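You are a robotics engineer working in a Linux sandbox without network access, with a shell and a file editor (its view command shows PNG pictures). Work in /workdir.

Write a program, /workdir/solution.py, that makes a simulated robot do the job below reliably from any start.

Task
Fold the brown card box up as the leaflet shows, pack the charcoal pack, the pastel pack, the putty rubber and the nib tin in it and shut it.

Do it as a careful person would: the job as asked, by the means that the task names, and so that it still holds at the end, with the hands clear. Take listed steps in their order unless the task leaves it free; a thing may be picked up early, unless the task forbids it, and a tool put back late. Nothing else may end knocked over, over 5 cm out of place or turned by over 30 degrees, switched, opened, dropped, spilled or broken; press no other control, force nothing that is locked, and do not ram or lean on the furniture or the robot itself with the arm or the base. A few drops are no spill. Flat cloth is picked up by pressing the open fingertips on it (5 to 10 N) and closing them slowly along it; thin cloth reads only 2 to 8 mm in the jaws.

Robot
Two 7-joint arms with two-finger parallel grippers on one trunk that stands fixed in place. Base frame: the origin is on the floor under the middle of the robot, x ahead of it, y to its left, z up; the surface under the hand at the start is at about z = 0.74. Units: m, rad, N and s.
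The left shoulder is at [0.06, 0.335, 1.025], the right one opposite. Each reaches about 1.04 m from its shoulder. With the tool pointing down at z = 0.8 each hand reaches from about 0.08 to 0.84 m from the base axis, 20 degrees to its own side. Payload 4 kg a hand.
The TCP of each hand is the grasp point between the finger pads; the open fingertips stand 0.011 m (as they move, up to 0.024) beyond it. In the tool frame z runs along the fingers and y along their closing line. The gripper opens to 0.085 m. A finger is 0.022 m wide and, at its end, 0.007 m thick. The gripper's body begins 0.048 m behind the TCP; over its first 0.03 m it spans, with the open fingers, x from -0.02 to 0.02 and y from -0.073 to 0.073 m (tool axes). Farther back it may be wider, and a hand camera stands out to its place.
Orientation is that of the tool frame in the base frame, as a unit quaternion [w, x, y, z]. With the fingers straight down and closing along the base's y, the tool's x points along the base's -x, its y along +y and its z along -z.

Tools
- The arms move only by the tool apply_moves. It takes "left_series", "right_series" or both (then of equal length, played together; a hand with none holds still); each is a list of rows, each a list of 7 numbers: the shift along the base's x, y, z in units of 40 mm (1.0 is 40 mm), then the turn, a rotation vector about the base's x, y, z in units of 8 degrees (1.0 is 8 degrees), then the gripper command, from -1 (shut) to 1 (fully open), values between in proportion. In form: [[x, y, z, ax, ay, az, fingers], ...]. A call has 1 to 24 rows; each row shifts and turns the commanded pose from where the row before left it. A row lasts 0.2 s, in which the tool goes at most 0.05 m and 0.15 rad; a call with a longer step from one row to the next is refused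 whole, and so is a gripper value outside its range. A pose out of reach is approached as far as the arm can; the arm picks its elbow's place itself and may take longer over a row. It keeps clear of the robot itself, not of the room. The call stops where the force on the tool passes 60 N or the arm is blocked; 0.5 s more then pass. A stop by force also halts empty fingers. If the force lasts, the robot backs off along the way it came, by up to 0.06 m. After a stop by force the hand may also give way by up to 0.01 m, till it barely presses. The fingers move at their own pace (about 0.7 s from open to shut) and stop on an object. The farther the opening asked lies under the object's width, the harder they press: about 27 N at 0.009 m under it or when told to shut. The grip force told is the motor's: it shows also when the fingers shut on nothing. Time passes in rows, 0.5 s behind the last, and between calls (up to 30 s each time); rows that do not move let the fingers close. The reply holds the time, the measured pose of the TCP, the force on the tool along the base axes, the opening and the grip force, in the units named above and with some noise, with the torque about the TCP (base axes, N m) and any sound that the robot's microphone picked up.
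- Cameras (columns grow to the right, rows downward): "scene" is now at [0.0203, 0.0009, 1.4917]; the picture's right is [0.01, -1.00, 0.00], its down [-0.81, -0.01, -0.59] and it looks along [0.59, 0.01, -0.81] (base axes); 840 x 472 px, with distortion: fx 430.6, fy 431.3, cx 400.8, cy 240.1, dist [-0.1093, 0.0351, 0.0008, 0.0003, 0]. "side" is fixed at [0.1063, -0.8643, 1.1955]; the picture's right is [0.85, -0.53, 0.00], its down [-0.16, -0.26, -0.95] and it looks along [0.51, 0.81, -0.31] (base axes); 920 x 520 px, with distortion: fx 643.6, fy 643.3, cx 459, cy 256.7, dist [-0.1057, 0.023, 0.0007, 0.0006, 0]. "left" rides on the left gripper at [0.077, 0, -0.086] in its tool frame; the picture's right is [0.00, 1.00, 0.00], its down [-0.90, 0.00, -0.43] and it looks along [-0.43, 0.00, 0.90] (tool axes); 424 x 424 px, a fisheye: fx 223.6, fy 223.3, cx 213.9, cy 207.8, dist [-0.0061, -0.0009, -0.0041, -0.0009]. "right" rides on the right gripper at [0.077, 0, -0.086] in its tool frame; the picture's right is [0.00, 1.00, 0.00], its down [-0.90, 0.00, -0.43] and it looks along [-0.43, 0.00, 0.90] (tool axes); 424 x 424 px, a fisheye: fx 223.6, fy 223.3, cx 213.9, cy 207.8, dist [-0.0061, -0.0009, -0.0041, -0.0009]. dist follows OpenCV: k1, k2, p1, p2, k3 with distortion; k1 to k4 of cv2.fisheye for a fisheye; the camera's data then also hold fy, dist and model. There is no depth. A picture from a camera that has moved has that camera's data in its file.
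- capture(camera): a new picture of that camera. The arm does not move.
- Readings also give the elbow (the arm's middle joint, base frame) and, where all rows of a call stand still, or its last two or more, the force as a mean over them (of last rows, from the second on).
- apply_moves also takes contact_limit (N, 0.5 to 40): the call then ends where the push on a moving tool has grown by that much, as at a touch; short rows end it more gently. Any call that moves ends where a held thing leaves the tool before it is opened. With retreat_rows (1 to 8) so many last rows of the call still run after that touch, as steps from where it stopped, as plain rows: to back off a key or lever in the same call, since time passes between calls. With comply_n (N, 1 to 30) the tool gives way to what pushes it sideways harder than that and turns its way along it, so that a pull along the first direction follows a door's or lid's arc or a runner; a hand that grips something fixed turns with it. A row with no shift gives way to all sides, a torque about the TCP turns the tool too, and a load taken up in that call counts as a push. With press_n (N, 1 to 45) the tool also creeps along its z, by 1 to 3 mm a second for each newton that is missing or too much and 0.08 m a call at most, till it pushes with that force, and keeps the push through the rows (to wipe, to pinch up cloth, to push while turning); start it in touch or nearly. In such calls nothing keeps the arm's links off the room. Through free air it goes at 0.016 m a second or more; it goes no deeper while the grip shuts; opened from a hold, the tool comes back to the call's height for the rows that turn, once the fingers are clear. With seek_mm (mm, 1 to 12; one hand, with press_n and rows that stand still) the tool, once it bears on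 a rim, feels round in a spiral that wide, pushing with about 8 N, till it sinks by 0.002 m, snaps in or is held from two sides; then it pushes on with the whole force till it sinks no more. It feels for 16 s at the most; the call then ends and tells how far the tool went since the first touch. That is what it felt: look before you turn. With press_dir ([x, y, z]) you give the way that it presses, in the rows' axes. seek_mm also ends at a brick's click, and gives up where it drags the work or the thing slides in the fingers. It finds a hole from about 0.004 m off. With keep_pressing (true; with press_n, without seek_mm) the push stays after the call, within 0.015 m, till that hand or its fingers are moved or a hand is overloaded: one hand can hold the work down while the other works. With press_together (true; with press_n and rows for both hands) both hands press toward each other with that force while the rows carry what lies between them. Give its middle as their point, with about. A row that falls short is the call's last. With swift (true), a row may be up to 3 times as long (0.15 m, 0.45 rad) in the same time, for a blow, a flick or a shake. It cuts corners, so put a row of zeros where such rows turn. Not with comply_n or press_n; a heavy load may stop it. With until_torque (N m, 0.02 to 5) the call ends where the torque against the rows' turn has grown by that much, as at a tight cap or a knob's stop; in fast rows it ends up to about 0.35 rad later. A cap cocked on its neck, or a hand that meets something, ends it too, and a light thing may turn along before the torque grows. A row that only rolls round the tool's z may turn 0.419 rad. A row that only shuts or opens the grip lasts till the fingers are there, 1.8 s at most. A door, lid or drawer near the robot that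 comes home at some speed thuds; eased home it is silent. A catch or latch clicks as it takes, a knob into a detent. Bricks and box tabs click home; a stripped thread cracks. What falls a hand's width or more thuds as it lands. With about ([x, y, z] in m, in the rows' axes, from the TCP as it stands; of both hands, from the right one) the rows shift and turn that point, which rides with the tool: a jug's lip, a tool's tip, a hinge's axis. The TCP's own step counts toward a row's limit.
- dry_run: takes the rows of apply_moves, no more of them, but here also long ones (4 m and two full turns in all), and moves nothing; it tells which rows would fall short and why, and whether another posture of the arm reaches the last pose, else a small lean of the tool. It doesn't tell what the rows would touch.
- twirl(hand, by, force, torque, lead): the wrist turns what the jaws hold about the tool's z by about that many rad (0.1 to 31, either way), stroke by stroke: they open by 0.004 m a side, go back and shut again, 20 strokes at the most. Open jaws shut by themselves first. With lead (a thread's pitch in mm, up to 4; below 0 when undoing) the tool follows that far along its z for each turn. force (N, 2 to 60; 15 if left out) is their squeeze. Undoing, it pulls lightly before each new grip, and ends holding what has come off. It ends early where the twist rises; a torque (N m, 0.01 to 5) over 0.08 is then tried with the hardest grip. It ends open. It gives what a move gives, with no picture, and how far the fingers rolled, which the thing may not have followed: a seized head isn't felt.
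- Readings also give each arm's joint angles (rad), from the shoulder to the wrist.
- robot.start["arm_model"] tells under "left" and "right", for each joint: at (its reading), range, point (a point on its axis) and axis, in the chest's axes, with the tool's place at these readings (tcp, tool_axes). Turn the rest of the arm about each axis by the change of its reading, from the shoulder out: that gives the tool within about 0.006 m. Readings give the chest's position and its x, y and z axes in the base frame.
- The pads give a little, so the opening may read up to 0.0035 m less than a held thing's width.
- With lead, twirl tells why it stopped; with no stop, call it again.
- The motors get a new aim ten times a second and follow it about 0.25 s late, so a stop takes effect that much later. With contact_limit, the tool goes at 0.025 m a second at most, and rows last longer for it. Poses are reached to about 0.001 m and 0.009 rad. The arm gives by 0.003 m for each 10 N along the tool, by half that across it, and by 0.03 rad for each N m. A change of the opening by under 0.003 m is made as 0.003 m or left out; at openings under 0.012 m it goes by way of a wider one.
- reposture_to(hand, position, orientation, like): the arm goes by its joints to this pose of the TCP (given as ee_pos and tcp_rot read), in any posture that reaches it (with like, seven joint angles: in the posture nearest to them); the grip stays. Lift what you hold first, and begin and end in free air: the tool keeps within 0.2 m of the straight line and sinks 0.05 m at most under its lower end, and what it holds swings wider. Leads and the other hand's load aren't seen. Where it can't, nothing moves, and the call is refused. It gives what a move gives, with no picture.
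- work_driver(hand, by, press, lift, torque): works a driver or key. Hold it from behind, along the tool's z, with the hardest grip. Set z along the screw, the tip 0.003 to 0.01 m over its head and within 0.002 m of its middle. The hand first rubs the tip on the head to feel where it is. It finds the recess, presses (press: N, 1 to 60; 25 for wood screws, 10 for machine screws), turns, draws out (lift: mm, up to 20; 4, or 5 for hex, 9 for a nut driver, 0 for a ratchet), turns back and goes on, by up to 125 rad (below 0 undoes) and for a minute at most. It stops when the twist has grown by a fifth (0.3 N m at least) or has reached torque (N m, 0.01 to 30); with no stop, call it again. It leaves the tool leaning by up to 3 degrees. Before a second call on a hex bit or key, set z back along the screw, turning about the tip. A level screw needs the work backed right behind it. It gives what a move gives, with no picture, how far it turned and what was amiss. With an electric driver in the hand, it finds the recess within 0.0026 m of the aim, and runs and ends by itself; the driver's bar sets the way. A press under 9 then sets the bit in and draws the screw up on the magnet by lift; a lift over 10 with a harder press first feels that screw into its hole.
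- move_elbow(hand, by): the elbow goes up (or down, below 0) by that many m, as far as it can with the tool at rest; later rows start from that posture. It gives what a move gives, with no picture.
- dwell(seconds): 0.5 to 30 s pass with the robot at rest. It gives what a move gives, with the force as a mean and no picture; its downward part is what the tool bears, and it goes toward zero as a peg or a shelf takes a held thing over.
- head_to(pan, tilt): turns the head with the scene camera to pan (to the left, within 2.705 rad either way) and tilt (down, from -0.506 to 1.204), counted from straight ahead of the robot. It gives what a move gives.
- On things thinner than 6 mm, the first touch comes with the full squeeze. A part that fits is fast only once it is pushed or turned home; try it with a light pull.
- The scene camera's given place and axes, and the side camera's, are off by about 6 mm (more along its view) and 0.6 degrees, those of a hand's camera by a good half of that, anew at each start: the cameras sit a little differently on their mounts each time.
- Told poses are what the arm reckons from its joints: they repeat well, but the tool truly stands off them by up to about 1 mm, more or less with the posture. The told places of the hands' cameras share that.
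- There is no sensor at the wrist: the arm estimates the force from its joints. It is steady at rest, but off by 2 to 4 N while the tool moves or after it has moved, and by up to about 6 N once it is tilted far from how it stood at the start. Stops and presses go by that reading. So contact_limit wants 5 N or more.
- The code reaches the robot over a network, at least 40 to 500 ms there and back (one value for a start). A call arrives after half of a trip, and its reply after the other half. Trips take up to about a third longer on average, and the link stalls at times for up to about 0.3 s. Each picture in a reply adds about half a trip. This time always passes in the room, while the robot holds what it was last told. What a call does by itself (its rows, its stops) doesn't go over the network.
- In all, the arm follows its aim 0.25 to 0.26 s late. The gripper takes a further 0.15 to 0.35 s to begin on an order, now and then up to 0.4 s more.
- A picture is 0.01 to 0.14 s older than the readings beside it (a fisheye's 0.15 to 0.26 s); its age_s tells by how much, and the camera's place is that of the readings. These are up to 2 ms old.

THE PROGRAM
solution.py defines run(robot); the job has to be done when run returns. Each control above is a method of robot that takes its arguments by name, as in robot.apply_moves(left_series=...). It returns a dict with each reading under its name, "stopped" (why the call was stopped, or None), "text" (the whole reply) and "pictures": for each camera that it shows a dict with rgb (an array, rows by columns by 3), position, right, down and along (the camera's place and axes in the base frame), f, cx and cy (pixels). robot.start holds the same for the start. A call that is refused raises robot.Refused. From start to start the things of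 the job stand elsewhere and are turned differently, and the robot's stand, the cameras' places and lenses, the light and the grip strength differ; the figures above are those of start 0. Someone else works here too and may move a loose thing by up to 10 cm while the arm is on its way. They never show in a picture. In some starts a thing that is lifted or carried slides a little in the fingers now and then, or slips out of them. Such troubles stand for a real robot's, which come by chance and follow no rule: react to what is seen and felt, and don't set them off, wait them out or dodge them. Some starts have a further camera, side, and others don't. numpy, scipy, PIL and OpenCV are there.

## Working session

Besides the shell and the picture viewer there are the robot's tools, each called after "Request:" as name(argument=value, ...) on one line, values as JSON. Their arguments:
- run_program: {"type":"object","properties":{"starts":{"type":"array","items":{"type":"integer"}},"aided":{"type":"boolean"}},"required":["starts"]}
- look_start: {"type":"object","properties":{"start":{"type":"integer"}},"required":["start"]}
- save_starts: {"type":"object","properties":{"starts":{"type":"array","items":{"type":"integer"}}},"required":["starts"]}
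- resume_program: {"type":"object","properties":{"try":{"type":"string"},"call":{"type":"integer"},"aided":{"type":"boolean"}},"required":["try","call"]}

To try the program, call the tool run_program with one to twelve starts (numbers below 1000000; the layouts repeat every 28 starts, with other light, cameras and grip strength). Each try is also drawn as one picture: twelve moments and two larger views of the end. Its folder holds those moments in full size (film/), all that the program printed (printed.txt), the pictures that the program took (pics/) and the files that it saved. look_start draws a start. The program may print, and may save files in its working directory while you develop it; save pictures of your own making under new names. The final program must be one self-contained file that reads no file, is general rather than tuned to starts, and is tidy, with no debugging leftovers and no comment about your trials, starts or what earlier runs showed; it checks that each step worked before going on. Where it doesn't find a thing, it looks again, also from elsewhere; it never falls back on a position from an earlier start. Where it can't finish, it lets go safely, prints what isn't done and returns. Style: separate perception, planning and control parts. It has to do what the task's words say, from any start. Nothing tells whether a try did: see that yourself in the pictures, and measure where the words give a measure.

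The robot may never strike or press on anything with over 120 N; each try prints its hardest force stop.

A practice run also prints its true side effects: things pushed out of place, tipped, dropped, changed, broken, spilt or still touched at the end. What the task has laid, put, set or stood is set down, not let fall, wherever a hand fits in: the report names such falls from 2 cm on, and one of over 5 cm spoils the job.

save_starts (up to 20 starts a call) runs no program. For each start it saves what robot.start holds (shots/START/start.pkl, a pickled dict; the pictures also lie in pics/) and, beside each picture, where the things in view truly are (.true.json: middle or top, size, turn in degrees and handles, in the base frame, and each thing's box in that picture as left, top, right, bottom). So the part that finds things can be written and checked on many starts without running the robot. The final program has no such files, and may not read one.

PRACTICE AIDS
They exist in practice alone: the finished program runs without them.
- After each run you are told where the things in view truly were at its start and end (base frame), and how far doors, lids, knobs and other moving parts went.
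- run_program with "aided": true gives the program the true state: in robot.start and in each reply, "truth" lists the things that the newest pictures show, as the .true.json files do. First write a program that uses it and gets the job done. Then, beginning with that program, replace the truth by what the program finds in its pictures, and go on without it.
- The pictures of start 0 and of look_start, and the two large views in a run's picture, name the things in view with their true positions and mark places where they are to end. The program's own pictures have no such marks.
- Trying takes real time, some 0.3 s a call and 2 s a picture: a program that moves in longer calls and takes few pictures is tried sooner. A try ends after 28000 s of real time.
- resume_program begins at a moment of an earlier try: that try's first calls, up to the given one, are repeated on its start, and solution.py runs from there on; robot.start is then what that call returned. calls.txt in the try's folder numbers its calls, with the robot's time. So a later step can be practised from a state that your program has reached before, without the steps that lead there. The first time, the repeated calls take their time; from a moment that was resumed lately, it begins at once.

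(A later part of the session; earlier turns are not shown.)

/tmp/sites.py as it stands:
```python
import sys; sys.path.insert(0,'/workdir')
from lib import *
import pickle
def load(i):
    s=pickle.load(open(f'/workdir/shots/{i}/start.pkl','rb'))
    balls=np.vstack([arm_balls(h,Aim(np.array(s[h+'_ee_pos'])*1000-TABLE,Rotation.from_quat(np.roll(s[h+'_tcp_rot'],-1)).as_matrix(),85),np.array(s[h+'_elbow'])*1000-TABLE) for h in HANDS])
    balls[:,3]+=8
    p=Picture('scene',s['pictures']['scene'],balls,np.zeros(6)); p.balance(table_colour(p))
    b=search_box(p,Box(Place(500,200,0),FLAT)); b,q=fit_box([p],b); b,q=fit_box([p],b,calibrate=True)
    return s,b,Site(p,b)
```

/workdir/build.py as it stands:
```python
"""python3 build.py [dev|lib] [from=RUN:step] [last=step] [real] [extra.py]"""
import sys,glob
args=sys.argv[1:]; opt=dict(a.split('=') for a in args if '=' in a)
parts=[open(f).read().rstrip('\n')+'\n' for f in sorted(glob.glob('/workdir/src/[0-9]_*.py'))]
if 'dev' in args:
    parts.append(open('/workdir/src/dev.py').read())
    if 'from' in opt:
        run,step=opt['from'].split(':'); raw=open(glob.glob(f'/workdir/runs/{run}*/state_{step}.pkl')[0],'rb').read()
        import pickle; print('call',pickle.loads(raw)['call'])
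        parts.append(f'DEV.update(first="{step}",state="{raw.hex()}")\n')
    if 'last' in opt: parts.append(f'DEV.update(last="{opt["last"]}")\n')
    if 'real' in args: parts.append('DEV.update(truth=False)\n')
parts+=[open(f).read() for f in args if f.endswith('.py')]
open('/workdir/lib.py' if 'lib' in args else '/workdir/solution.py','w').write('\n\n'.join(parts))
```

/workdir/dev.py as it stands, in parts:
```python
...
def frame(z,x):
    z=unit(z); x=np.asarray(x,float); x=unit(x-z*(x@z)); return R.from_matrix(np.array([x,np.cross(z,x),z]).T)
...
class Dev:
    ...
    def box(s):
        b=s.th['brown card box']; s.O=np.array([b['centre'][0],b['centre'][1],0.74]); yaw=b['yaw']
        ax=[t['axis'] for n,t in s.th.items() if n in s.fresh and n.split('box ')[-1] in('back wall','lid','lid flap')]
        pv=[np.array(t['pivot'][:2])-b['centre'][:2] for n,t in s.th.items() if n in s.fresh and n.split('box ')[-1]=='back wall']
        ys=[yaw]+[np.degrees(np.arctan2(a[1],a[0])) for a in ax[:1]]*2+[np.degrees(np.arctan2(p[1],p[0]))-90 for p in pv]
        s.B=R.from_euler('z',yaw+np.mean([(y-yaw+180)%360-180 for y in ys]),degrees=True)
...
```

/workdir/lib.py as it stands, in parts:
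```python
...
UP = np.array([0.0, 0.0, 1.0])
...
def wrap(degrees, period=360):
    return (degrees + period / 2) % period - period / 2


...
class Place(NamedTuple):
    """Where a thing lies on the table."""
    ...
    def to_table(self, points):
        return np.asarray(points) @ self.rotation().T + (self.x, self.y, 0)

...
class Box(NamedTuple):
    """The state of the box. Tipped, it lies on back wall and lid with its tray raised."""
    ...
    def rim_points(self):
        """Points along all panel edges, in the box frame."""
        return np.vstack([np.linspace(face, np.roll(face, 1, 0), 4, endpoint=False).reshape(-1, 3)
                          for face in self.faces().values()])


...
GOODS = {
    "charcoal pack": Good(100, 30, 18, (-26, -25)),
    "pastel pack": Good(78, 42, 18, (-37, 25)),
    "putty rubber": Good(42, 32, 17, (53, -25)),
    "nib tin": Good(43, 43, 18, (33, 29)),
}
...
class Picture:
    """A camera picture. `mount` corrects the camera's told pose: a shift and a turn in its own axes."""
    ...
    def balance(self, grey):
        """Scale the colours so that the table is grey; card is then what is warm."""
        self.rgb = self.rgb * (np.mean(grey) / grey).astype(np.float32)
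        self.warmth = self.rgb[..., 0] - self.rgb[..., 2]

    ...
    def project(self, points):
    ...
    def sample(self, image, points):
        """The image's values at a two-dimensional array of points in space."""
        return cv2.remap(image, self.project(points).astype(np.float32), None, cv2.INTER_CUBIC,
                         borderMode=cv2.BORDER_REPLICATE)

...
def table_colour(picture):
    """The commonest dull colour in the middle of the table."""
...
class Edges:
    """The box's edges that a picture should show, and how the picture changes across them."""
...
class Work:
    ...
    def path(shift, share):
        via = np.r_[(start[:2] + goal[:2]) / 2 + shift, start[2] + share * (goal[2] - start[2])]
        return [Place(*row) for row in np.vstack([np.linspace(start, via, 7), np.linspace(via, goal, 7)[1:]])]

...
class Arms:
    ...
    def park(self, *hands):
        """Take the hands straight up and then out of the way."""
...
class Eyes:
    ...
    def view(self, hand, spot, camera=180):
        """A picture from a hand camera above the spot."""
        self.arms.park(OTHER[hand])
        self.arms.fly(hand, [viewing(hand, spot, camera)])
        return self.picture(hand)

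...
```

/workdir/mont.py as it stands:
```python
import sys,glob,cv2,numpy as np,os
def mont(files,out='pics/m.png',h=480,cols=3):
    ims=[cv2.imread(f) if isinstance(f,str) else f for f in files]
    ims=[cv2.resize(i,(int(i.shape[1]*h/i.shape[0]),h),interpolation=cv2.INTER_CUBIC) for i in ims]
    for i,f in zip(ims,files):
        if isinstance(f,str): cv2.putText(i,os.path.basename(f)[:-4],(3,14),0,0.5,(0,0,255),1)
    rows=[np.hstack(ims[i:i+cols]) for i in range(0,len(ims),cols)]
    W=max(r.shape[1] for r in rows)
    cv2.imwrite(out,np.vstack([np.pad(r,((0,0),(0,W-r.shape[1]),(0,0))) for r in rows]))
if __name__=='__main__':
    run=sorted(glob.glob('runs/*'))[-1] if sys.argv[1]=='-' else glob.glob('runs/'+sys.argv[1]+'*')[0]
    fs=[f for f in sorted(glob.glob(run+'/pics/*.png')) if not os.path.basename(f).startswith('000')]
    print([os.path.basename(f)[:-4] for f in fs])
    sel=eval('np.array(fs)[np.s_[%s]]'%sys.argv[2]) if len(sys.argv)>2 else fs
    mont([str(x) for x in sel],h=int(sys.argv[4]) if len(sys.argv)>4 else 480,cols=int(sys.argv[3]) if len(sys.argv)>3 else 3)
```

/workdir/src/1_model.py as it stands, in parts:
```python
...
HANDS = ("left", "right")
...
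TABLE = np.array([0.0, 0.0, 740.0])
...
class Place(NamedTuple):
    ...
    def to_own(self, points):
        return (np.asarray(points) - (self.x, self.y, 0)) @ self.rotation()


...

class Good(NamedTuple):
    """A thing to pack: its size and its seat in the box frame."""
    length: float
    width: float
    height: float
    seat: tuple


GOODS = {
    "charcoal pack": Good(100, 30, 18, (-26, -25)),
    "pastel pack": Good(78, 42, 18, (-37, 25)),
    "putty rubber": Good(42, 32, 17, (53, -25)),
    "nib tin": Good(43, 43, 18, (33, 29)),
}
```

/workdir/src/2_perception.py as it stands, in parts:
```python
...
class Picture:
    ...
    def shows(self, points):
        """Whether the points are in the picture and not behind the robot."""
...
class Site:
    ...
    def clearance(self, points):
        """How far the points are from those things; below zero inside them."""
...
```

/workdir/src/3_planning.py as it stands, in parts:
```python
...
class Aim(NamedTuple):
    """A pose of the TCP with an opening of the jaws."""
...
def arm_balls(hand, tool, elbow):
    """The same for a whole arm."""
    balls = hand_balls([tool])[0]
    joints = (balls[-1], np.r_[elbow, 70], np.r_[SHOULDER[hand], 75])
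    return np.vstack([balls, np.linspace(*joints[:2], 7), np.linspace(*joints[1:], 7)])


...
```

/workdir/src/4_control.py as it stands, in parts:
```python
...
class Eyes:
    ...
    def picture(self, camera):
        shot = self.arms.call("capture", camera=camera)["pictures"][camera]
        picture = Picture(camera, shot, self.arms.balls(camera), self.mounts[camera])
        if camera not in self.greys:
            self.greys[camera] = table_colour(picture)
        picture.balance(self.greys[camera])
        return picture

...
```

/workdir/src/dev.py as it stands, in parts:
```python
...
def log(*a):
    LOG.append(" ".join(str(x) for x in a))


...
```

```bash
cd /workdir
cat > rec.py <<'EOF'
"""Load dev records: for r in records(run): r.kind, r.pics, r.prior, r.truth"""
import sys,pickle,glob; sys.path.insert(0,'/workdir')
from lib import *
from types import SimpleNamespace as NS
np.set_printoptions(suppress=True,precision=1,linewidth=200)
def mkbox(t): return t and Box(Place(*t[0]),*t[1:])
def mkpic(d):
    p=Picture(d['camera'],{**d['shot'],'rgb':cv2.imdecode(d['shot']['rgb'],1)},d['balls'],d['mount']); p.balance(d['grey']); p.truth=mkbox(d['truth']); p.things=d['things']; p.call=d['call']; return p
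def records(run,kinds=None):
    for f in sorted(glob.glob(f'/workdir/runs/{run}*/records.pkl')):
        for i,r in enumerate(pickle.load(open(f,'rb'))):
            if kinds and r['kind'] not in kinds or not r['pictures']: continue
            pics=[mkpic(d) for d in r['pictures']]
            yield NS(**{**r,'pics':pics,'prior':mkbox(r['prior']),'truth':pics[-1].truth,'run':f.split('/')[-2],'i':i})
def crop(p,box,size=420,draw=(),pts=None):
    px=p.project(box.place.to_table(box.rim_points()) if pts is None else pts); lo,hi=px.min(0)-12,px.max(0)+12
    s=size/max(hi-lo); M=np.array([[s,0,-lo[0]*s],[0,s,-lo[1]*s]])
    im=cv2.warpAffine(np.clip(p.rgb[...,::-1],0,255).astype(np.uint8),M,(size,size),flags=cv2.INTER_CUBIC)
    for b,c in zip(draw,((0,255,0),(255,0,255))):
        for q in (p.project(Edges(p,b).points)-lo)*s: cv2.circle(im,(int(q[0]*16),int(q[1]*16)),16,c,-1,cv2.LINE_AA,4)
    return im
EOF
python3 build.py lib; python3 - <<'EOF'
from rec import *
import mont
ims=[]
L=[r for run in ('032_start9','040','041') for r in records(run,['look'])]
for k,r in enumerate(L): print(k,r.run,r.i,r.hinges)
for k in (3,4,8,10,16,17):
    r=L[k]
    ims+=[crop(p,r.truth,380) for p in r.pics]
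mont.mont(ims,h=380,cols=4)
EOF
```

```text
0 032_start9 3 ('right side',)
1 032_start9 5 ()
2 032_start9 8 ('left side',)
3 032_start9 11 ('left side', 'left back ear', 'left front ear')
4 032_start9 14 ('right side', 'right back ear', 'right front ear')
5 032_start9 16 ()
6 032_start9 19 ('front wall',)
7 032_start9 22 ('front wall',)
8 032_start9 25 ('front wall',)
9 032_start9 28 ('front wall',)
10 040_start9 0 ()
11 040_start9 2 ()
12 040_start9 5 ('front wall', 'inner wall')
13 040_start9 7 ()
14 040_start9 10 ('back wall',)
15 040_start9 11 ('lid flap',)
16 041_start9 0 ()
17 041_start9 3 ('lid flap',)
18 041_start9 6 ('left lid wing',)
19 041_start9 9 ('right lid wing',)
20 041_start9 11 ('back wall',)
```

View /workdir/pics/m.png

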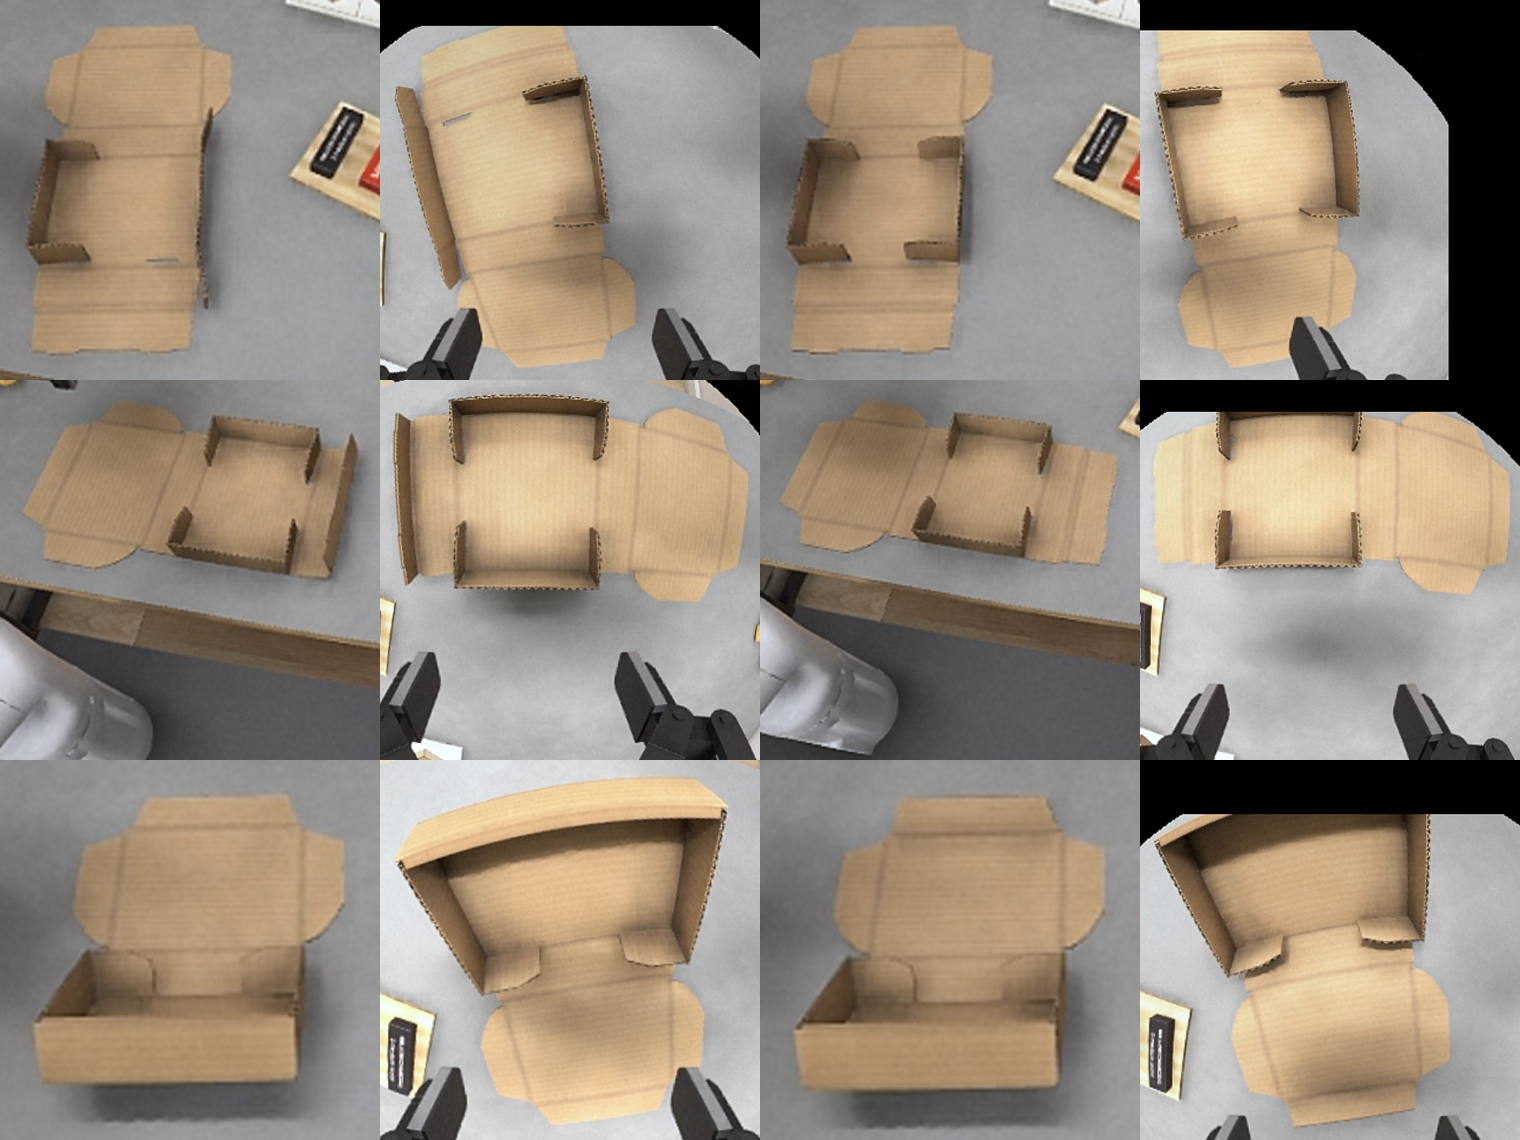

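```bash
cd /workdir && python3 - <<'EOF'
from rec import *
import mont,json
ims=[]
for r in records('041',['find','carry']):
    for p in r.pics:
        if p.camera=='right': ims.append(np.clip(p.rgb[...,::-1],0,255).astype(np.uint8))
print(len(ims))
top=[ims[k] for k in (0,1,5,10)]
sys.path.insert(0,'/tmp')
from sites import load
tiles=[]
for i in range(28):
    s=pickle.load(open(f'/workdir/shots/{i}/start.pkl','rb'))
    p=Picture('scene',s['pictures']['scene'],np.zeros((0,4)),np.zeros(6)); p.balance(table_colour(p))
    T={x['name']:x for x in json.load(open(f'shots/{i}/pics/000_scene.true.json'))['things']}
    if 'goods board' not in T: print(i,'no board'); continue
    c=np.array(T['goods board']['centre'][:2])*1000
    print(i,c,T['goods board']['yaw'],[round(wrap(T[n]['yaw']-T['goods board']['yaw'],180)) for n in GOODS if n in T],end='; ')
    g=np.stack([*np.meshgrid(c[0]-np.arange(-105,105,1.5),c[1]-np.arange(-180,180,1.5),indexing='ij'),np.full((140,240),26.)],-1)
    tiles.append(np.clip(p.sample(p.rgb,g)[...,::-1],0,255).astype(np.uint8))
mont.mont(tiles,out='pics/a.png',h=140,cols=7); a=cv2.imread('pics/a.png')
t=np.hstack(top); t=cv2.resize(t,(a.shape[1],t.shape[0]*a.shape[1]//t.shape[1]))
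cv2.imwrite('pics/m.png',np.vstack([t,a]))
EOF
grep -A8 "slide the box" runs/032_start9/log.txt | head -9 | cut -c1-100
```

```text
10
== slide the box 54
   57 fly l [ 92.1  -1.  109.1] w50 F[-0.2 -1.8 -0.3]  [-0.3  0.9 -1.3  1.9  0.9  1.2  1.3]
glance 59 [384.  217.  -66.2]  err [ 2.2  0.8 -0.5] {} 
   60  l [92.  -0.  21.2] w50 F[-0.8 -0.2  1.1]  
   61  l [91.9 -0.4 21.9] w3 F[-1.  -1.1 -1.2] RS=90 
   62  l [52.6 38.9 22.4] w3 F[ 0.4 -1.1  0.3]  
   63  l [52.7 38.9 21.2] w3 F[-0.3 -0.6 -0.4]  
   64  l [52.9 38.8 21.4] w33 F[ 0.2 -0.6  0.3] RS=86 
   65  l [52.  38.9 90.6] w33 F[-1.8  0.  -1.1]  Traceback (most recent call last):
  File "<stdin>", line 8, in <module>
IndexError: list index out of range
```

View /workdir/pics/m.png

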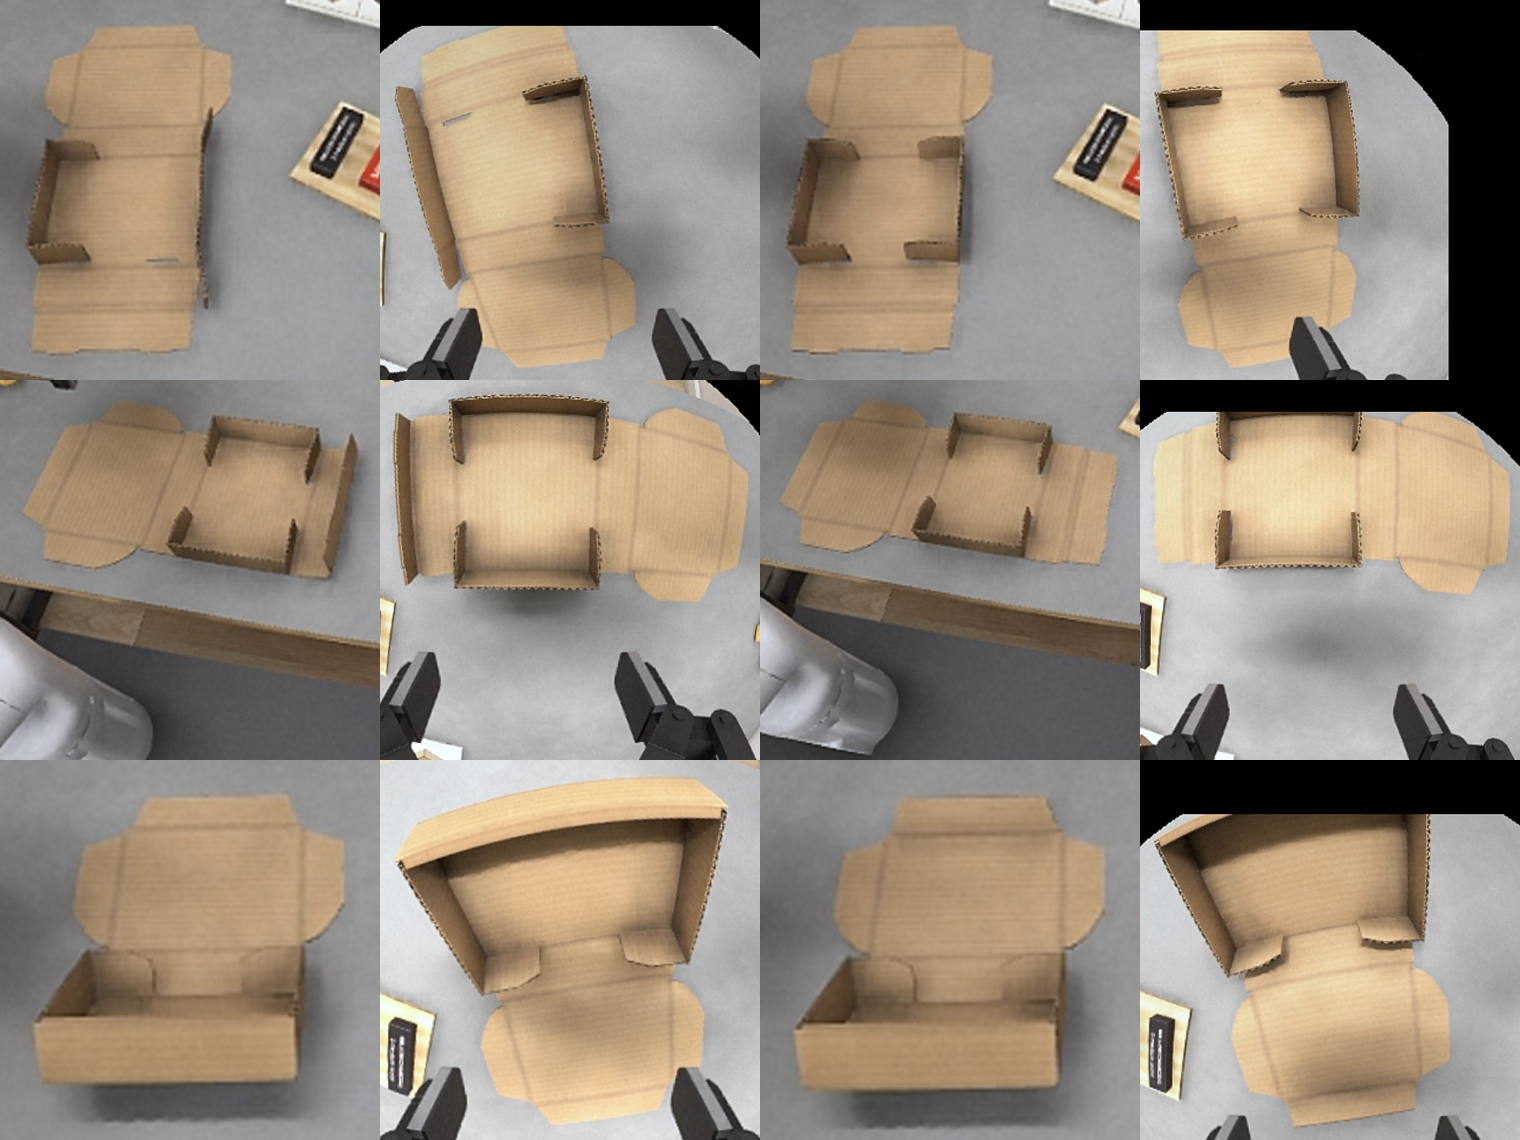

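```bash
cd /workdir && python3 - <<'EOF'
from rec import *
import mont,json
ims=[]
for r in records('041',['find','carry']):
    for p in r.pics:
        if p.camera=='right': ims.append(np.clip(p.rgb[...,::-1],0,255).astype(np.uint8))
top=[ims[k] for k in (0,1,8,9)]
tiles=[]
for i in range(28):
    s=pickle.load(open(f'/workdir/shots/{i}/start.pkl','rb'))
    p=Picture('scene',s['pictures']['scene'],np.zeros((0,4)),np.zeros(6)); p.balance(table_colour(p))
    T={x['name']:x for x in json.load(open(f'shots/{i}/pics/000_scene.true.json'))['things']}
    if 'goods board' not in T: print(i,'no board'); continue
    c=np.array(T['goods board']['centre'][:2])*1000
    print(i,c,T['goods board']['yaw'],[round(wrap(T[n]['yaw']-T['goods board']['yaw'],180)) for n in GOODS if n in T],end='; ')
    g=np.stack([*np.meshgrid(c[0]-np.arange(-105,105,1.5),c[1]-np.arange(-180,180,1.5),indexing='ij'),np.full((140,240),26.)],-1)
    tiles.append(np.clip(p.sample(p.rgb,g)[...,::-1],0,255).astype(np.uint8))
mont.mont(tiles,out='pics/a.png',h=140,cols=7); a=cv2.imread('pics/a.png')
t=np.hstack(top); t=cv2.resize(t,(a.shape[1],t.shape[0]*a.shape[1]//t.shape[1]))
cv2.imwrite('pics/goods.png',np.vstack([t,a]))
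EOF
```

```text
0 [ 538. -154.] -81.0 [3, 1, -1, 0]; 1 no board
2 [ 521. -307.] 134.0 [3, 1, -1, 0]; 3 [ 394. -206.] -142.0 [4, 2, -1, 0]; 4 no board
5 no board
6 [ 443. -104.] -79.0 [3, 1, -1, 0]; 7 [ 477. -310.] -134.0 [3, 1, -1, 0]; 8 no board
9 [515. -73.] -22.0 [4, 1, -1, 0]; 10 [ 410. -127.] 25.0 [4, 2, -1, 0]; 11 [ 588. -186.] 99.0 [4, 1, -1, 0]; 12 [ 435. -102.] 69.0 [3, 1, -1, 0]; 13 [ 430. -136.] -68.0 [3, 1, -1, 0]; 14 [ 456. -138.] -120.0 [4, 2, -1, 0]; 15 [ 488. -228.] 28.0 [4, 1, -1, 0]; 16 [ 492. -221.] -77.0 [4, 2, -1, 0]; 17 [ 474. -254.] -144.0 [4, 2, -1, 0]; 18 [ 572. -141.] -90.0 [4, 1, -1, 0]; 19 no board
20 [ 376. -111.] -177.0 [3, 1, -1, 0]; 21 [ 523. -153.] -101.0 [3, 1, -1, 0]; 22 no board
23 [ 466. -155.] 139.0 [3, 1, -1, 0]; 24 no board
25 no board
26 no board
27 [ 502. -163.] 33.0 [4, 1, -1, 0]; 
```

View /workdir/pics/goods.png

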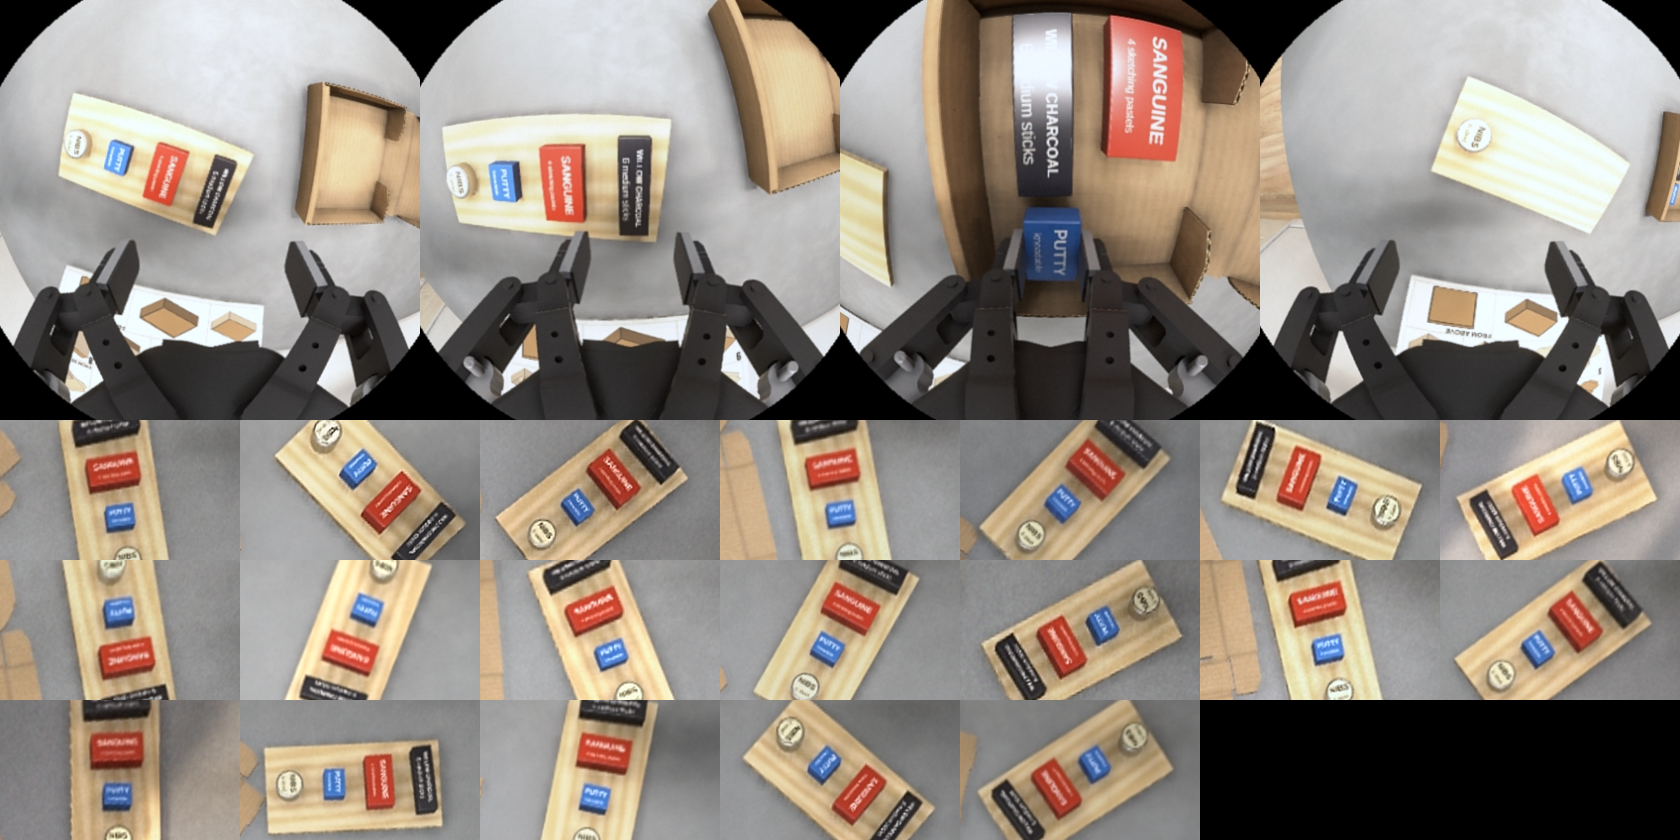

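```bash
cd /workdir && cat >> src/2_perception.py <<'EOF'


# ---------------------------------------------------------------------------
# Perception: the goods
# ---------------------------------------------------------------------------

def colour_mask(colour, rgb):
    """Where the picture has this colour; brightness is judged against the picture's median."""
    red, green, blue = np.moveaxis(rgb, -1, 0)
    light = rgb.mean(-1) / np.median(rgb.mean(-1))
    dull = rgb.min(-1) > 0.65 * rgb.max(-1) - 8
    return {"black": dull & (light < 0.6),
            "red": red > 1.55 * np.maximum(green, blue),
            "blue": (blue > 1.35 * red) & (blue > 1.1 * green),
            "cream": dull & (light > 1.05)}[colour]


def search_good(picture, good, middle, span, cell):
    """The best match of a good's colour and outline within `span` of `middle`: (score, place)."""
    steps = np.arange(-span, span + cell, cell)
    points = np.stack([*np.meshgrid(middle[0] + steps, middle[1] + steps, indexing="ij"),
                       np.full((len(steps),) * 2, good.height + 6.0)], -1)
    rgb = np.maximum(picture.sample(picture.rgb, points), 1)
    shown = picture.shows(points)
    slopes = [ndimage.gaussian_filter(np.log(rgb + 15), (1, 1, 0), order=order) for order in ((1, 0, 0), (0, 1, 0))]
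    slopes = slopes[0] + 1j * slopes[1]
    # Squaring doubles an edge's direction, so dark-to-light and light-to-dark count alike.
    edges = (slopes ** 2).sum(-1) / ((abs(slopes) ** 2).sum(-1) + 3 * 0.025 ** 2) * shown
    colour = colour_mask(good.colour, rgb) * shown

    def matched(image, template):
        return cv2.filter2D(image.astype(np.float32), -1, template.astype(np.float32),
                            borderType=cv2.BORDER_CONSTANT)

    half = int((good.length / 2 + 20) / cell)
    offsets = np.stack([*np.mgrid[-half:half + 1, -half:half + 1], np.zeros((2 * half + 1,) * 2)], -1) * cell
    matches = []
    for yaw in (0,) if good.round else range(0, 180, int(4 * cell)):
        distance = good.distance(Place(0, 0, yaw), offsets)
        normal = np.gradient(distance, axis=0) + 1j * np.gradient(distance, axis=1)
        outline = np.exp(-(distance / (cell + 0.5)) ** 2) * normal ** 2
        outline /= abs(outline).sum()
        inside, ring = distance < -1, (distance > 3) & (distance < 14)
        filled = matched(colour, inside / inside.sum())
        scores = matched(edges.real, outline.real) + matched(edges.imag, outline.imag)
        scores = scores * np.minimum(filled / 0.4, 1) + 0.5 * filled - 0.3 * matched(colour, ring / ring.sum())
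        best = np.unravel_index(scores.argmax(), scores.shape)
        matches.append((float(scores[best]), Place(*points[best][:2], yaw)))
    return max(matches)
EOF
python3 - <<'EOF'
s=open('/workdir/src/1_model.py').read()
a=s.index('class Good(')
s=s[:a]+'''class Good(NamedTuple):
    """A thing to pack: its size, its look and its seat in the box frame."""
    length: float
    width: float
    height: float
    colour: str
    seat: tuple
    round: bool = False

    def distance(self, place, points):
        """How far the points are beside the good when it lies at that place; below zero over it."""
        own = np.abs(place.to_own(points)[..., :2])
        if self.round:
            return np.linalg.norm(own, axis=-1) - self.width / 2
        return (own - (self.length / 2, self.width / 2)).max(-1)


GOODS = {
    "charcoal pack": Good(100, 30, 18, "black", (-26, -25)),
    "pastel pack": Good(78, 42, 18, "red", (-37, 25)),
    "putty rubber": Good(42, 32, 17, "blue", (53, -25)),
    "nib tin": Good(43, 43, 18, "cream", (33, 29), round=True),
}
'''
open('/workdir/src/1_model.py','w').write(s)
EOF
python3 build.py lib; cat > /tmp/g1.py <<'EOF'
import sys; sys.path.insert(0,'/workdir')
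from rec import *
import json,time
for i in range(28):
    s=pickle.load(open(f'/workdir/shots/{i}/start.pkl','rb'))
    balls=np.vstack([arm_balls(h,Aim(np.array(s[h+'_ee_pos'])*1000-TABLE,Rotation.from_quat(np.roll(s[h+'_tcp_rot'],-1)).as_matrix(),85),np.array(s[h+'_elbow'])*1000-TABLE) for h in HANDS])
    balls[:,3]+=5
    p=Picture('scene',s['pictures']['scene'],balls,np.zeros(6)); p.balance(table_colour(p))
    T={x['name']:x for x in json.load(open(f'/workdir/shots/{i}/pics/000_scene.true.json'))['things']}
    out=[]; t=time.time()
    for n,g in GOODS.items():
        sc,pl=search_good(p,g,(500,-50),450,2.5)
        if n in T:
            c=np.array(T[n]['centre'])*1000; e=np.hypot(*(np.array(pl[:2])-c[:2])); vis=p.shows(np.array([[c[0],c[1],26.]]))[0]
            out.append(f"{sc:.2f} {e:4.0f} {0 if g.round else wrap(pl.yaw-T[n]['yaw'],180):4.0f}{' ' if vis else 'H'}")
        else: out.append(f"{sc:.2f} ({pl.x:.0f},{pl.y:.0f})".ljust(15))
    print(f'{i:2}',' | '.join(out),round(time.time()-t,1))
EOF
python3 /tmp/g1.py
```

```text
 0 1.07    7   -2  | 1.26    8    0  | 1.29    5    2  | 0.80    4    0  1.5
 1 1.11    3    1  | 1.24    2    3  | 1.27    3   -5  | 0.84  375    0  1.5
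 2 1.16   27    3  | 1.21   28    5  | 1.26   28   -3  | 0.81   27    0  1.5
 3 1.13    9   -2  | 1.29    9    0  | 1.30    9    3  | 0.75    9    0  1.5
 4 1.12   10    2  | 1.14    9    4  | 1.19    8   -3  | 0.79  156    0  1.5
 5 1.14    9    3  | 1.26   10   -5  | 1.28   10   -3  | 0.79  329    0  1.5
 6 1.03    9   -4  | 1.27    5   -2  | 1.30    5    0  | 0.83    6    0  1.5
 7 1.10    9    1  | 1.22    9    3  | 1.24    7    5  | 0.83  309    0  1.5
 8 1.07   13    4  | 1.24   14   -4  | 1.27   12   -1  | 0.85  372    0  1.5
 9 1.14   11   -2  | 1.27   12    1  | 1.28   11    3  | 0.79   11    0  1.5
10 1.15    3    1  | 1.23    4    3  | 1.23    5   -4  | 0.88    4    0  1.5
11 1.12  630   77  | 1.23    6    0  | 1.22    5    2  | 0.87    7    0  1.5
12 1.04    6   -2  | 1.30    5    0  | 1.26    5    2  | 0.85    5    0  1.5
13 1.09    6    5  | 1.22    6   -3  | 1.31    5   -1  | 0.86  426    0  1.5
14 1.03    5   -4  | 1.27    4   -2  | 1.30    5    1  | 0.85    6    0  1.5
15 1.09    7   -2  | 1.25   10    1  | 1.25    9    3  | 0.73   10    0  1.5
16 1.11   10    3  | 1.19    8    5  | 1.29    8   -2  | 0.79   11    0  1.5
17 1.13  780  -40  | 1.26    8    2  | 1.26   11    5  | 0.76  397    0  1.5
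18 1.00    6   -4  | 1.25    6   -1  | 1.25    4    1  | 0.91    4    0  1.5
19 1.04    2    0  | 1.24    3    2  | 1.26    2   -6  | 0.84    2    0  1.5
20 1.10   22    4  | 1.27   20   -4  | 1.26   15   -2  | 0.82   14    0  1.5
21 1.08   19   -2  | 1.28    5    0  | 1.26    7    2  | 0.85    6    0  1.5
22 1.05    9   -5  | 1.28    7   -2  | 1.27    9    0  | 0.81    8    0  1.5
23 1.15   10   -2  | 1.31    9    0  | 1.25    7    2  | 0.82  297    0  1.5
24 1.15    3    1  | 1.21    0    4  | 1.17    1   -4  | 0.89    4    0  1.5
25 1.11   12   -2  | 1.29   12    1  | 1.25   12    3  | 0.82  507    0  1.5
26 1.12   16    1  | 1.18   16    4  | 1.26   16   -4  | 0.95   16    0  1.5
27 1.05    4    3  | 1.26    6   -4  | 1.26    6   -2  | 0.86  158    0  1.5
```

```bash
cd /workdir && cat > /tmp/g2.py <<'EOF'
import sys; sys.path.insert(0,'/workdir')
from rec import *
import json,time,mont
ims=[]
for i,n in ((11,'charcoal pack'),(17,'charcoal pack'),(1,'nib tin'),(4,'nib tin'),(5,'nib tin'),(7,'nib tin'),(13,'nib tin'),(25,'nib tin'),(27,'nib tin')):
    s=pickle.load(open(f'/workdir/shots/{i}/start.pkl','rb'))
    balls=np.vstack([arm_balls(h,Aim(np.array(s[h+'_ee_pos'])*1000-TABLE,Rotation.from_quat(np.roll(s[h+'_tcp_rot'],-1)).as_matrix(),85),np.array(s[h+'_elbow'])*1000-TABLE) for h in HANDS])
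    balls[:,3]+=5
    p=Picture('scene',s['pictures']['scene'],balls,np.zeros(6)); p.balance(table_colour(p))
    sc,pl=search_good(p,GOODS[n],(500,-50),450,2.5)
    im=np.clip(p.rgb[...,::-1],0,255).astype(np.uint8).copy()
    q=p.project(np.array([[pl.x,pl.y,24.]]))[0]; cv2.circle(im,(int(q[0]),int(q[1])),25,(0,0,255),2)
    ims.append(im[40:400,100:780])
mont.mont(ims,h=280,cols=3)
EOF
python3 /tmp/g2.py
```

```text
(no output)
```

View /workdir/pics/m.png

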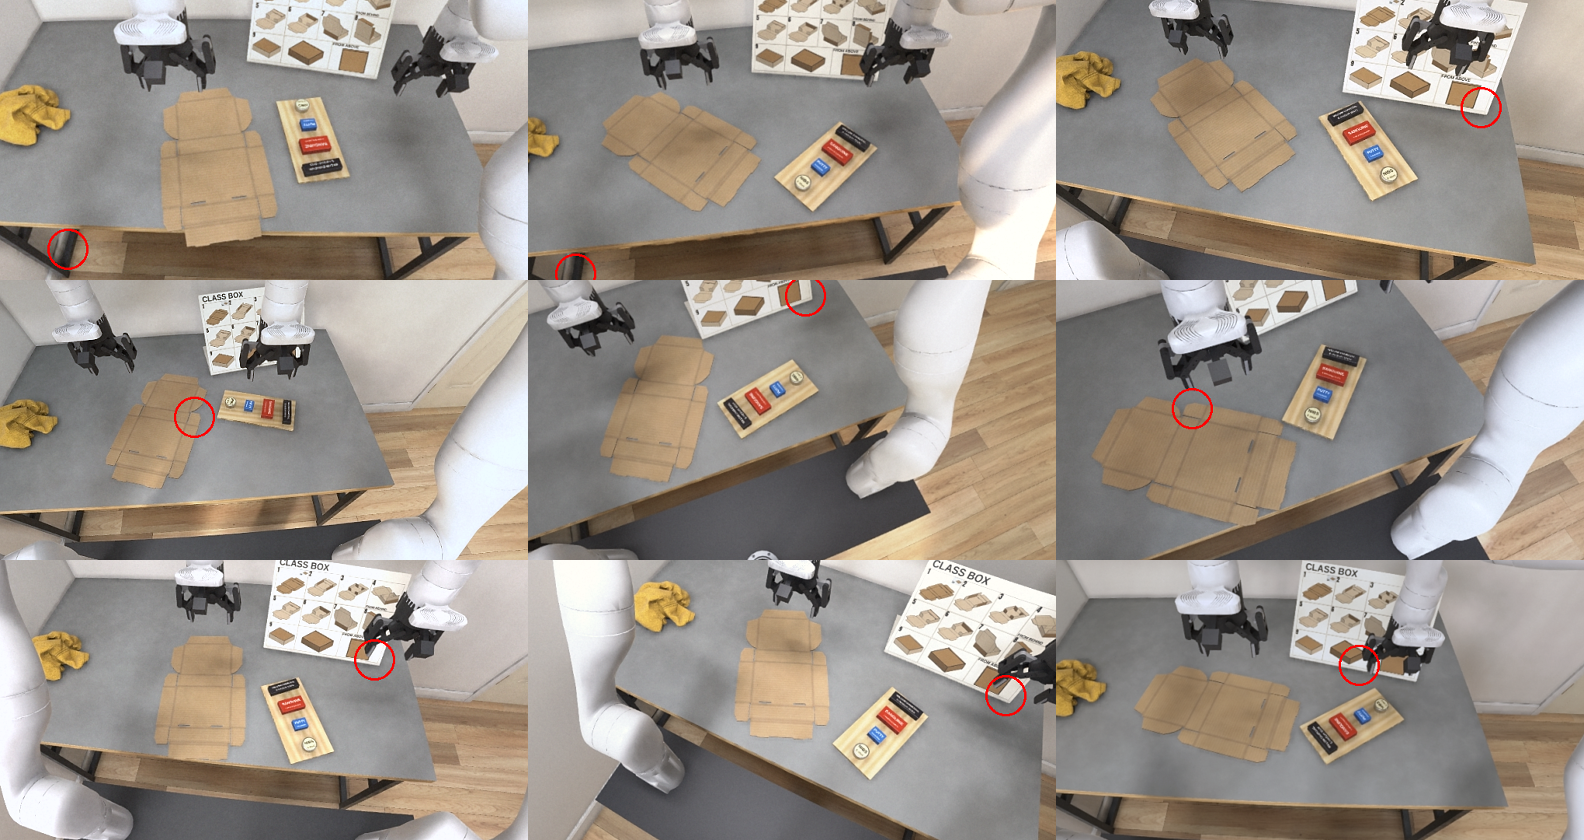

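```bash
cd /workdir && python3 - <<'EOF'
s=open('/workdir/src/2_perception.py').read()
s=s.replace('def search_good(picture, good, middle, span, cell):\n    """The best match of a good\'s colour and outline','def search_good(picture, site, good, middle, span, cell):\n    """The best match of a good\'s colour, outline and lettering')
s=s.replace("    shown = picture.shows(points)\n    slopes","    shown = picture.shows(points) & (points[..., 0] > site.front) & (site.clearance(points + UP * 60) > 0)\n    slopes")
s=s.replace('''        scores = scores * np.minimum(filled / 0.4, 1) + 0.5 * filled - 0.3 * matched(colour, ring / ring.sum())
''','''        lettering = matched(abs(edges), (distance < -7) / (distance < -7).sum())
        scores *= np.minimum(filled / 0.4, 1) * np.minimum(lettering / 0.4, 1)
        scores += 0.4 * (filled - matched(colour, ring / ring.sum()) * (not good.round))
''')
open('/workdir/src/2_perception.py','w').write(s)
EOF
python3 build.py lib; cat > /tmp/g1.py <<'EOF'
import sys; sys.path.insert(0,'/workdir'); sys.path.insert(0,'/tmp')
from rec import *
import json,time,os
from sites import load
if not os.path.exists('/tmp/sites.pkl'): pickle.dump([load(i)[2] for i in range(28)],open('/tmp/sites.pkl','wb'))
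sites=pickle.load(open('/tmp/sites.pkl','rb'))
for i in range(28):
    s=pickle.load(open(f'/workdir/shots/{i}/start.pkl','rb'))
    balls=np.vstack([arm_balls(h,Aim(np.array(s[h+'_ee_pos'])*1000-TABLE,Rotation.from_quat(np.roll(s[h+'_tcp_rot'],-1)).as_matrix(),85),np.array(s[h+'_elbow'])*1000-TABLE) for h in HANDS])
    balls[:,3]+=5
    p=Picture('scene',s['pictures']['scene'],balls,np.zeros(6)); p.balance(table_colour(p))
    T={x['name']:x for x in json.load(open(f'/workdir/shots/{i}/pics/000_scene.true.json'))['things']}
    out=[]; t=time.time()
    for n,g in GOODS.items():
        p.robot_balls=balls
        sc,pl=search_good(p,sites[i],g,(500,-50),450,2.5)
        c=np.array(T[n]['centre'])*1000; e=np.hypot(*(np.array(pl[:2])-c[:2]))
        p.robot_balls=np.vstack([balls,[pl.x,pl.y,24,g.length*.6]])
        s2,_=search_good(p,sites[i],g,(500,-50),450,2.5)
        out.append(f"{sc:.2f}/{s2:.2f} {e:3.0f}")
    print(f'{i:2}',' | '.join(out),end='\n' if i%2 else '  ||  ')
EOF
python3 /tmp/g1.py
```

```text
 0 0.99/0.04   7 | 1.16/0.00   8 | 1.18/0.03   5 | 1.00/0.70   4  ||   1 1.03/0.04   1 | 1.14/0.01   2 | 1.17/0.05   3 | 1.00/0.66   4
 2 1.08/0.55  27 | 1.10/0.10  28 | 1.16/0.21  28 | 0.97/0.66  27  ||   3 1.03/0.06   9 | 1.18/0.01   9 | 1.20/0.00   9 | 0.96/0.66   9
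 4 1.05/0.07  10 | 1.04/0.07   9 | 1.09/0.12   8 | 0.84/0.62  10  ||   5 1.07/0.14   9 | 1.17/0.00  10 | 1.18/0.00  10 | 0.92/0.69   6
 6 0.95/0.30   8 | 1.18/0.00   5 | 1.20/0.00   5 | 1.03/0.68   6  ||   7 1.00/0.43   9 | 1.11/0.01   9 | 1.13/0.02   7 | 0.97/0.69   9
 8 1.00/0.28  13 | 1.14/0.00  14 | 1.17/0.05  12 | 0.91/0.67  14  ||   9 1.07/0.11  11 | 1.17/0.07  12 | 1.18/0.08  11 | 0.97/0.74  11
10 1.09/0.07   3 | 1.14/0.00   4 | 1.13/0.01   5 | 1.02/0.66   4  ||  11 0.95/0.07   8 | 1.13/0.02   6 | 1.12/0.09   5 | 0.96/0.66   6
12 0.97/0.45   7 | 1.20/0.00   5 | 1.16/0.01   5 | 0.98/0.70   5  ||  13 1.02/0.02   6 | 1.13/0.00   7 | 1.21/0.02   5 | 1.06/0.69   4
14 0.94/0.03   5 | 1.16/0.00   4 | 1.20/0.02   5 | 1.05/0.69   6  ||  15 1.02/0.05   7 | 1.15/0.01  10 | 1.14/0.08   9 | 0.76/0.64  10
16 1.03/0.23  10 | 1.09/0.00   8 | 1.18/0.02   8 | 0.98/0.67   9  ||  17 1.00/0.10  19 | 1.16/0.00   8 | 1.16/0.00  11 | 0.95/0.67  10
18 0.91/0.09   6 | 1.14/0.00   6 | 1.15/0.01   4 | 1.06/0.67   4  ||  19 0.96/0.03   2 | 1.14/0.00   3 | 1.16/0.00   2 | 1.04/0.65   2
20 1.04/0.26  22 | 1.18/0.00  20 | 1.16/0.04  15 | 1.02/0.69  14  ||  21 0.98/0.04  19 | 1.17/0.00   5 | 1.16/0.00   7 | 1.04/0.65   6
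22 0.98/0.18   9 | 1.18/0.01   7 | 1.17/0.01   9 | 1.00/0.64   8  ||  23 1.08/0.07  10 | 1.21/0.01   9 | 1.15/0.08   7 | 0.96/0.67   8
24 1.08/0.09   3 | 1.11/0.02   0 | 1.07/0.05   1 | 1.07/0.66   6  ||  25 1.02/0.08  12 | 1.18/0.00  12 | 1.15/0.00  12 | 1.02/0.68  10
26 1.04/0.02  13 | 1.09/0.03  16 | 1.16/0.06  16 | 1.14/0.67  16  ||  27 0.98/0.03   4 | 1.16/0.00   6 | 1.16/0.04   6 | 0.82/0.70   6
```

```bash
cd /workdir && cat > /tmp/g3.py <<'EOF'
import sys; sys.path.insert(0,'/workdir'); sys.path.insert(0,'/tmp')
from rec import *
import json,time,os,mont
sites=pickle.load(open('/tmp/sites.pkl','rb'))
g=GOODS['nib tin']; ims=[]
for i in (15,27,4,9,0,8,12,13,20,25):
    s=pickle.load(open(f'/workdir/shots/{i}/start.pkl','rb'))
    balls=np.vstack([arm_balls(h,Aim(np.array(s[h+'_ee_pos'])*1000-TABLE,Rotation.from_quat(np.roll(s[h+'_tcp_rot'],-1)).as_matrix(),85),np.array(s[h+'_elbow'])*1000-TABLE) for h in HANDS])
    p=Picture('scene',s['pictures']['scene'],balls,np.zeros(6)); p.balance(table_colour(p))
    col=[]
    for k in range(2):
        sc,pl=search_good(p,sites[i],g,(500,-50),450,2.5)
        p.robot_balls=np.vstack([balls,[pl.x,pl.y,24,g.length*.6]])
        G=np.stack([*np.meshgrid(pl.x-np.arange(-50,50,.7),pl.y-np.arange(-50,50,.7),indexing='ij'),np.full((143,143),24.)],-1)
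        im=np.clip(p.sample(p.rgb,G)[...,::-1],0,255).astype(np.uint8).copy(); cv2.putText(im,f'{i} {sc:.2f}',(2,12),0,.45,(0,0,255)); col.append(im)
    ims.append(np.vstack(col))
cv2.imwrite('/workdir/pics/m.png',np.hstack(ims))
EOF
python3 /tmp/g3.py
```

```text
(no output)
```

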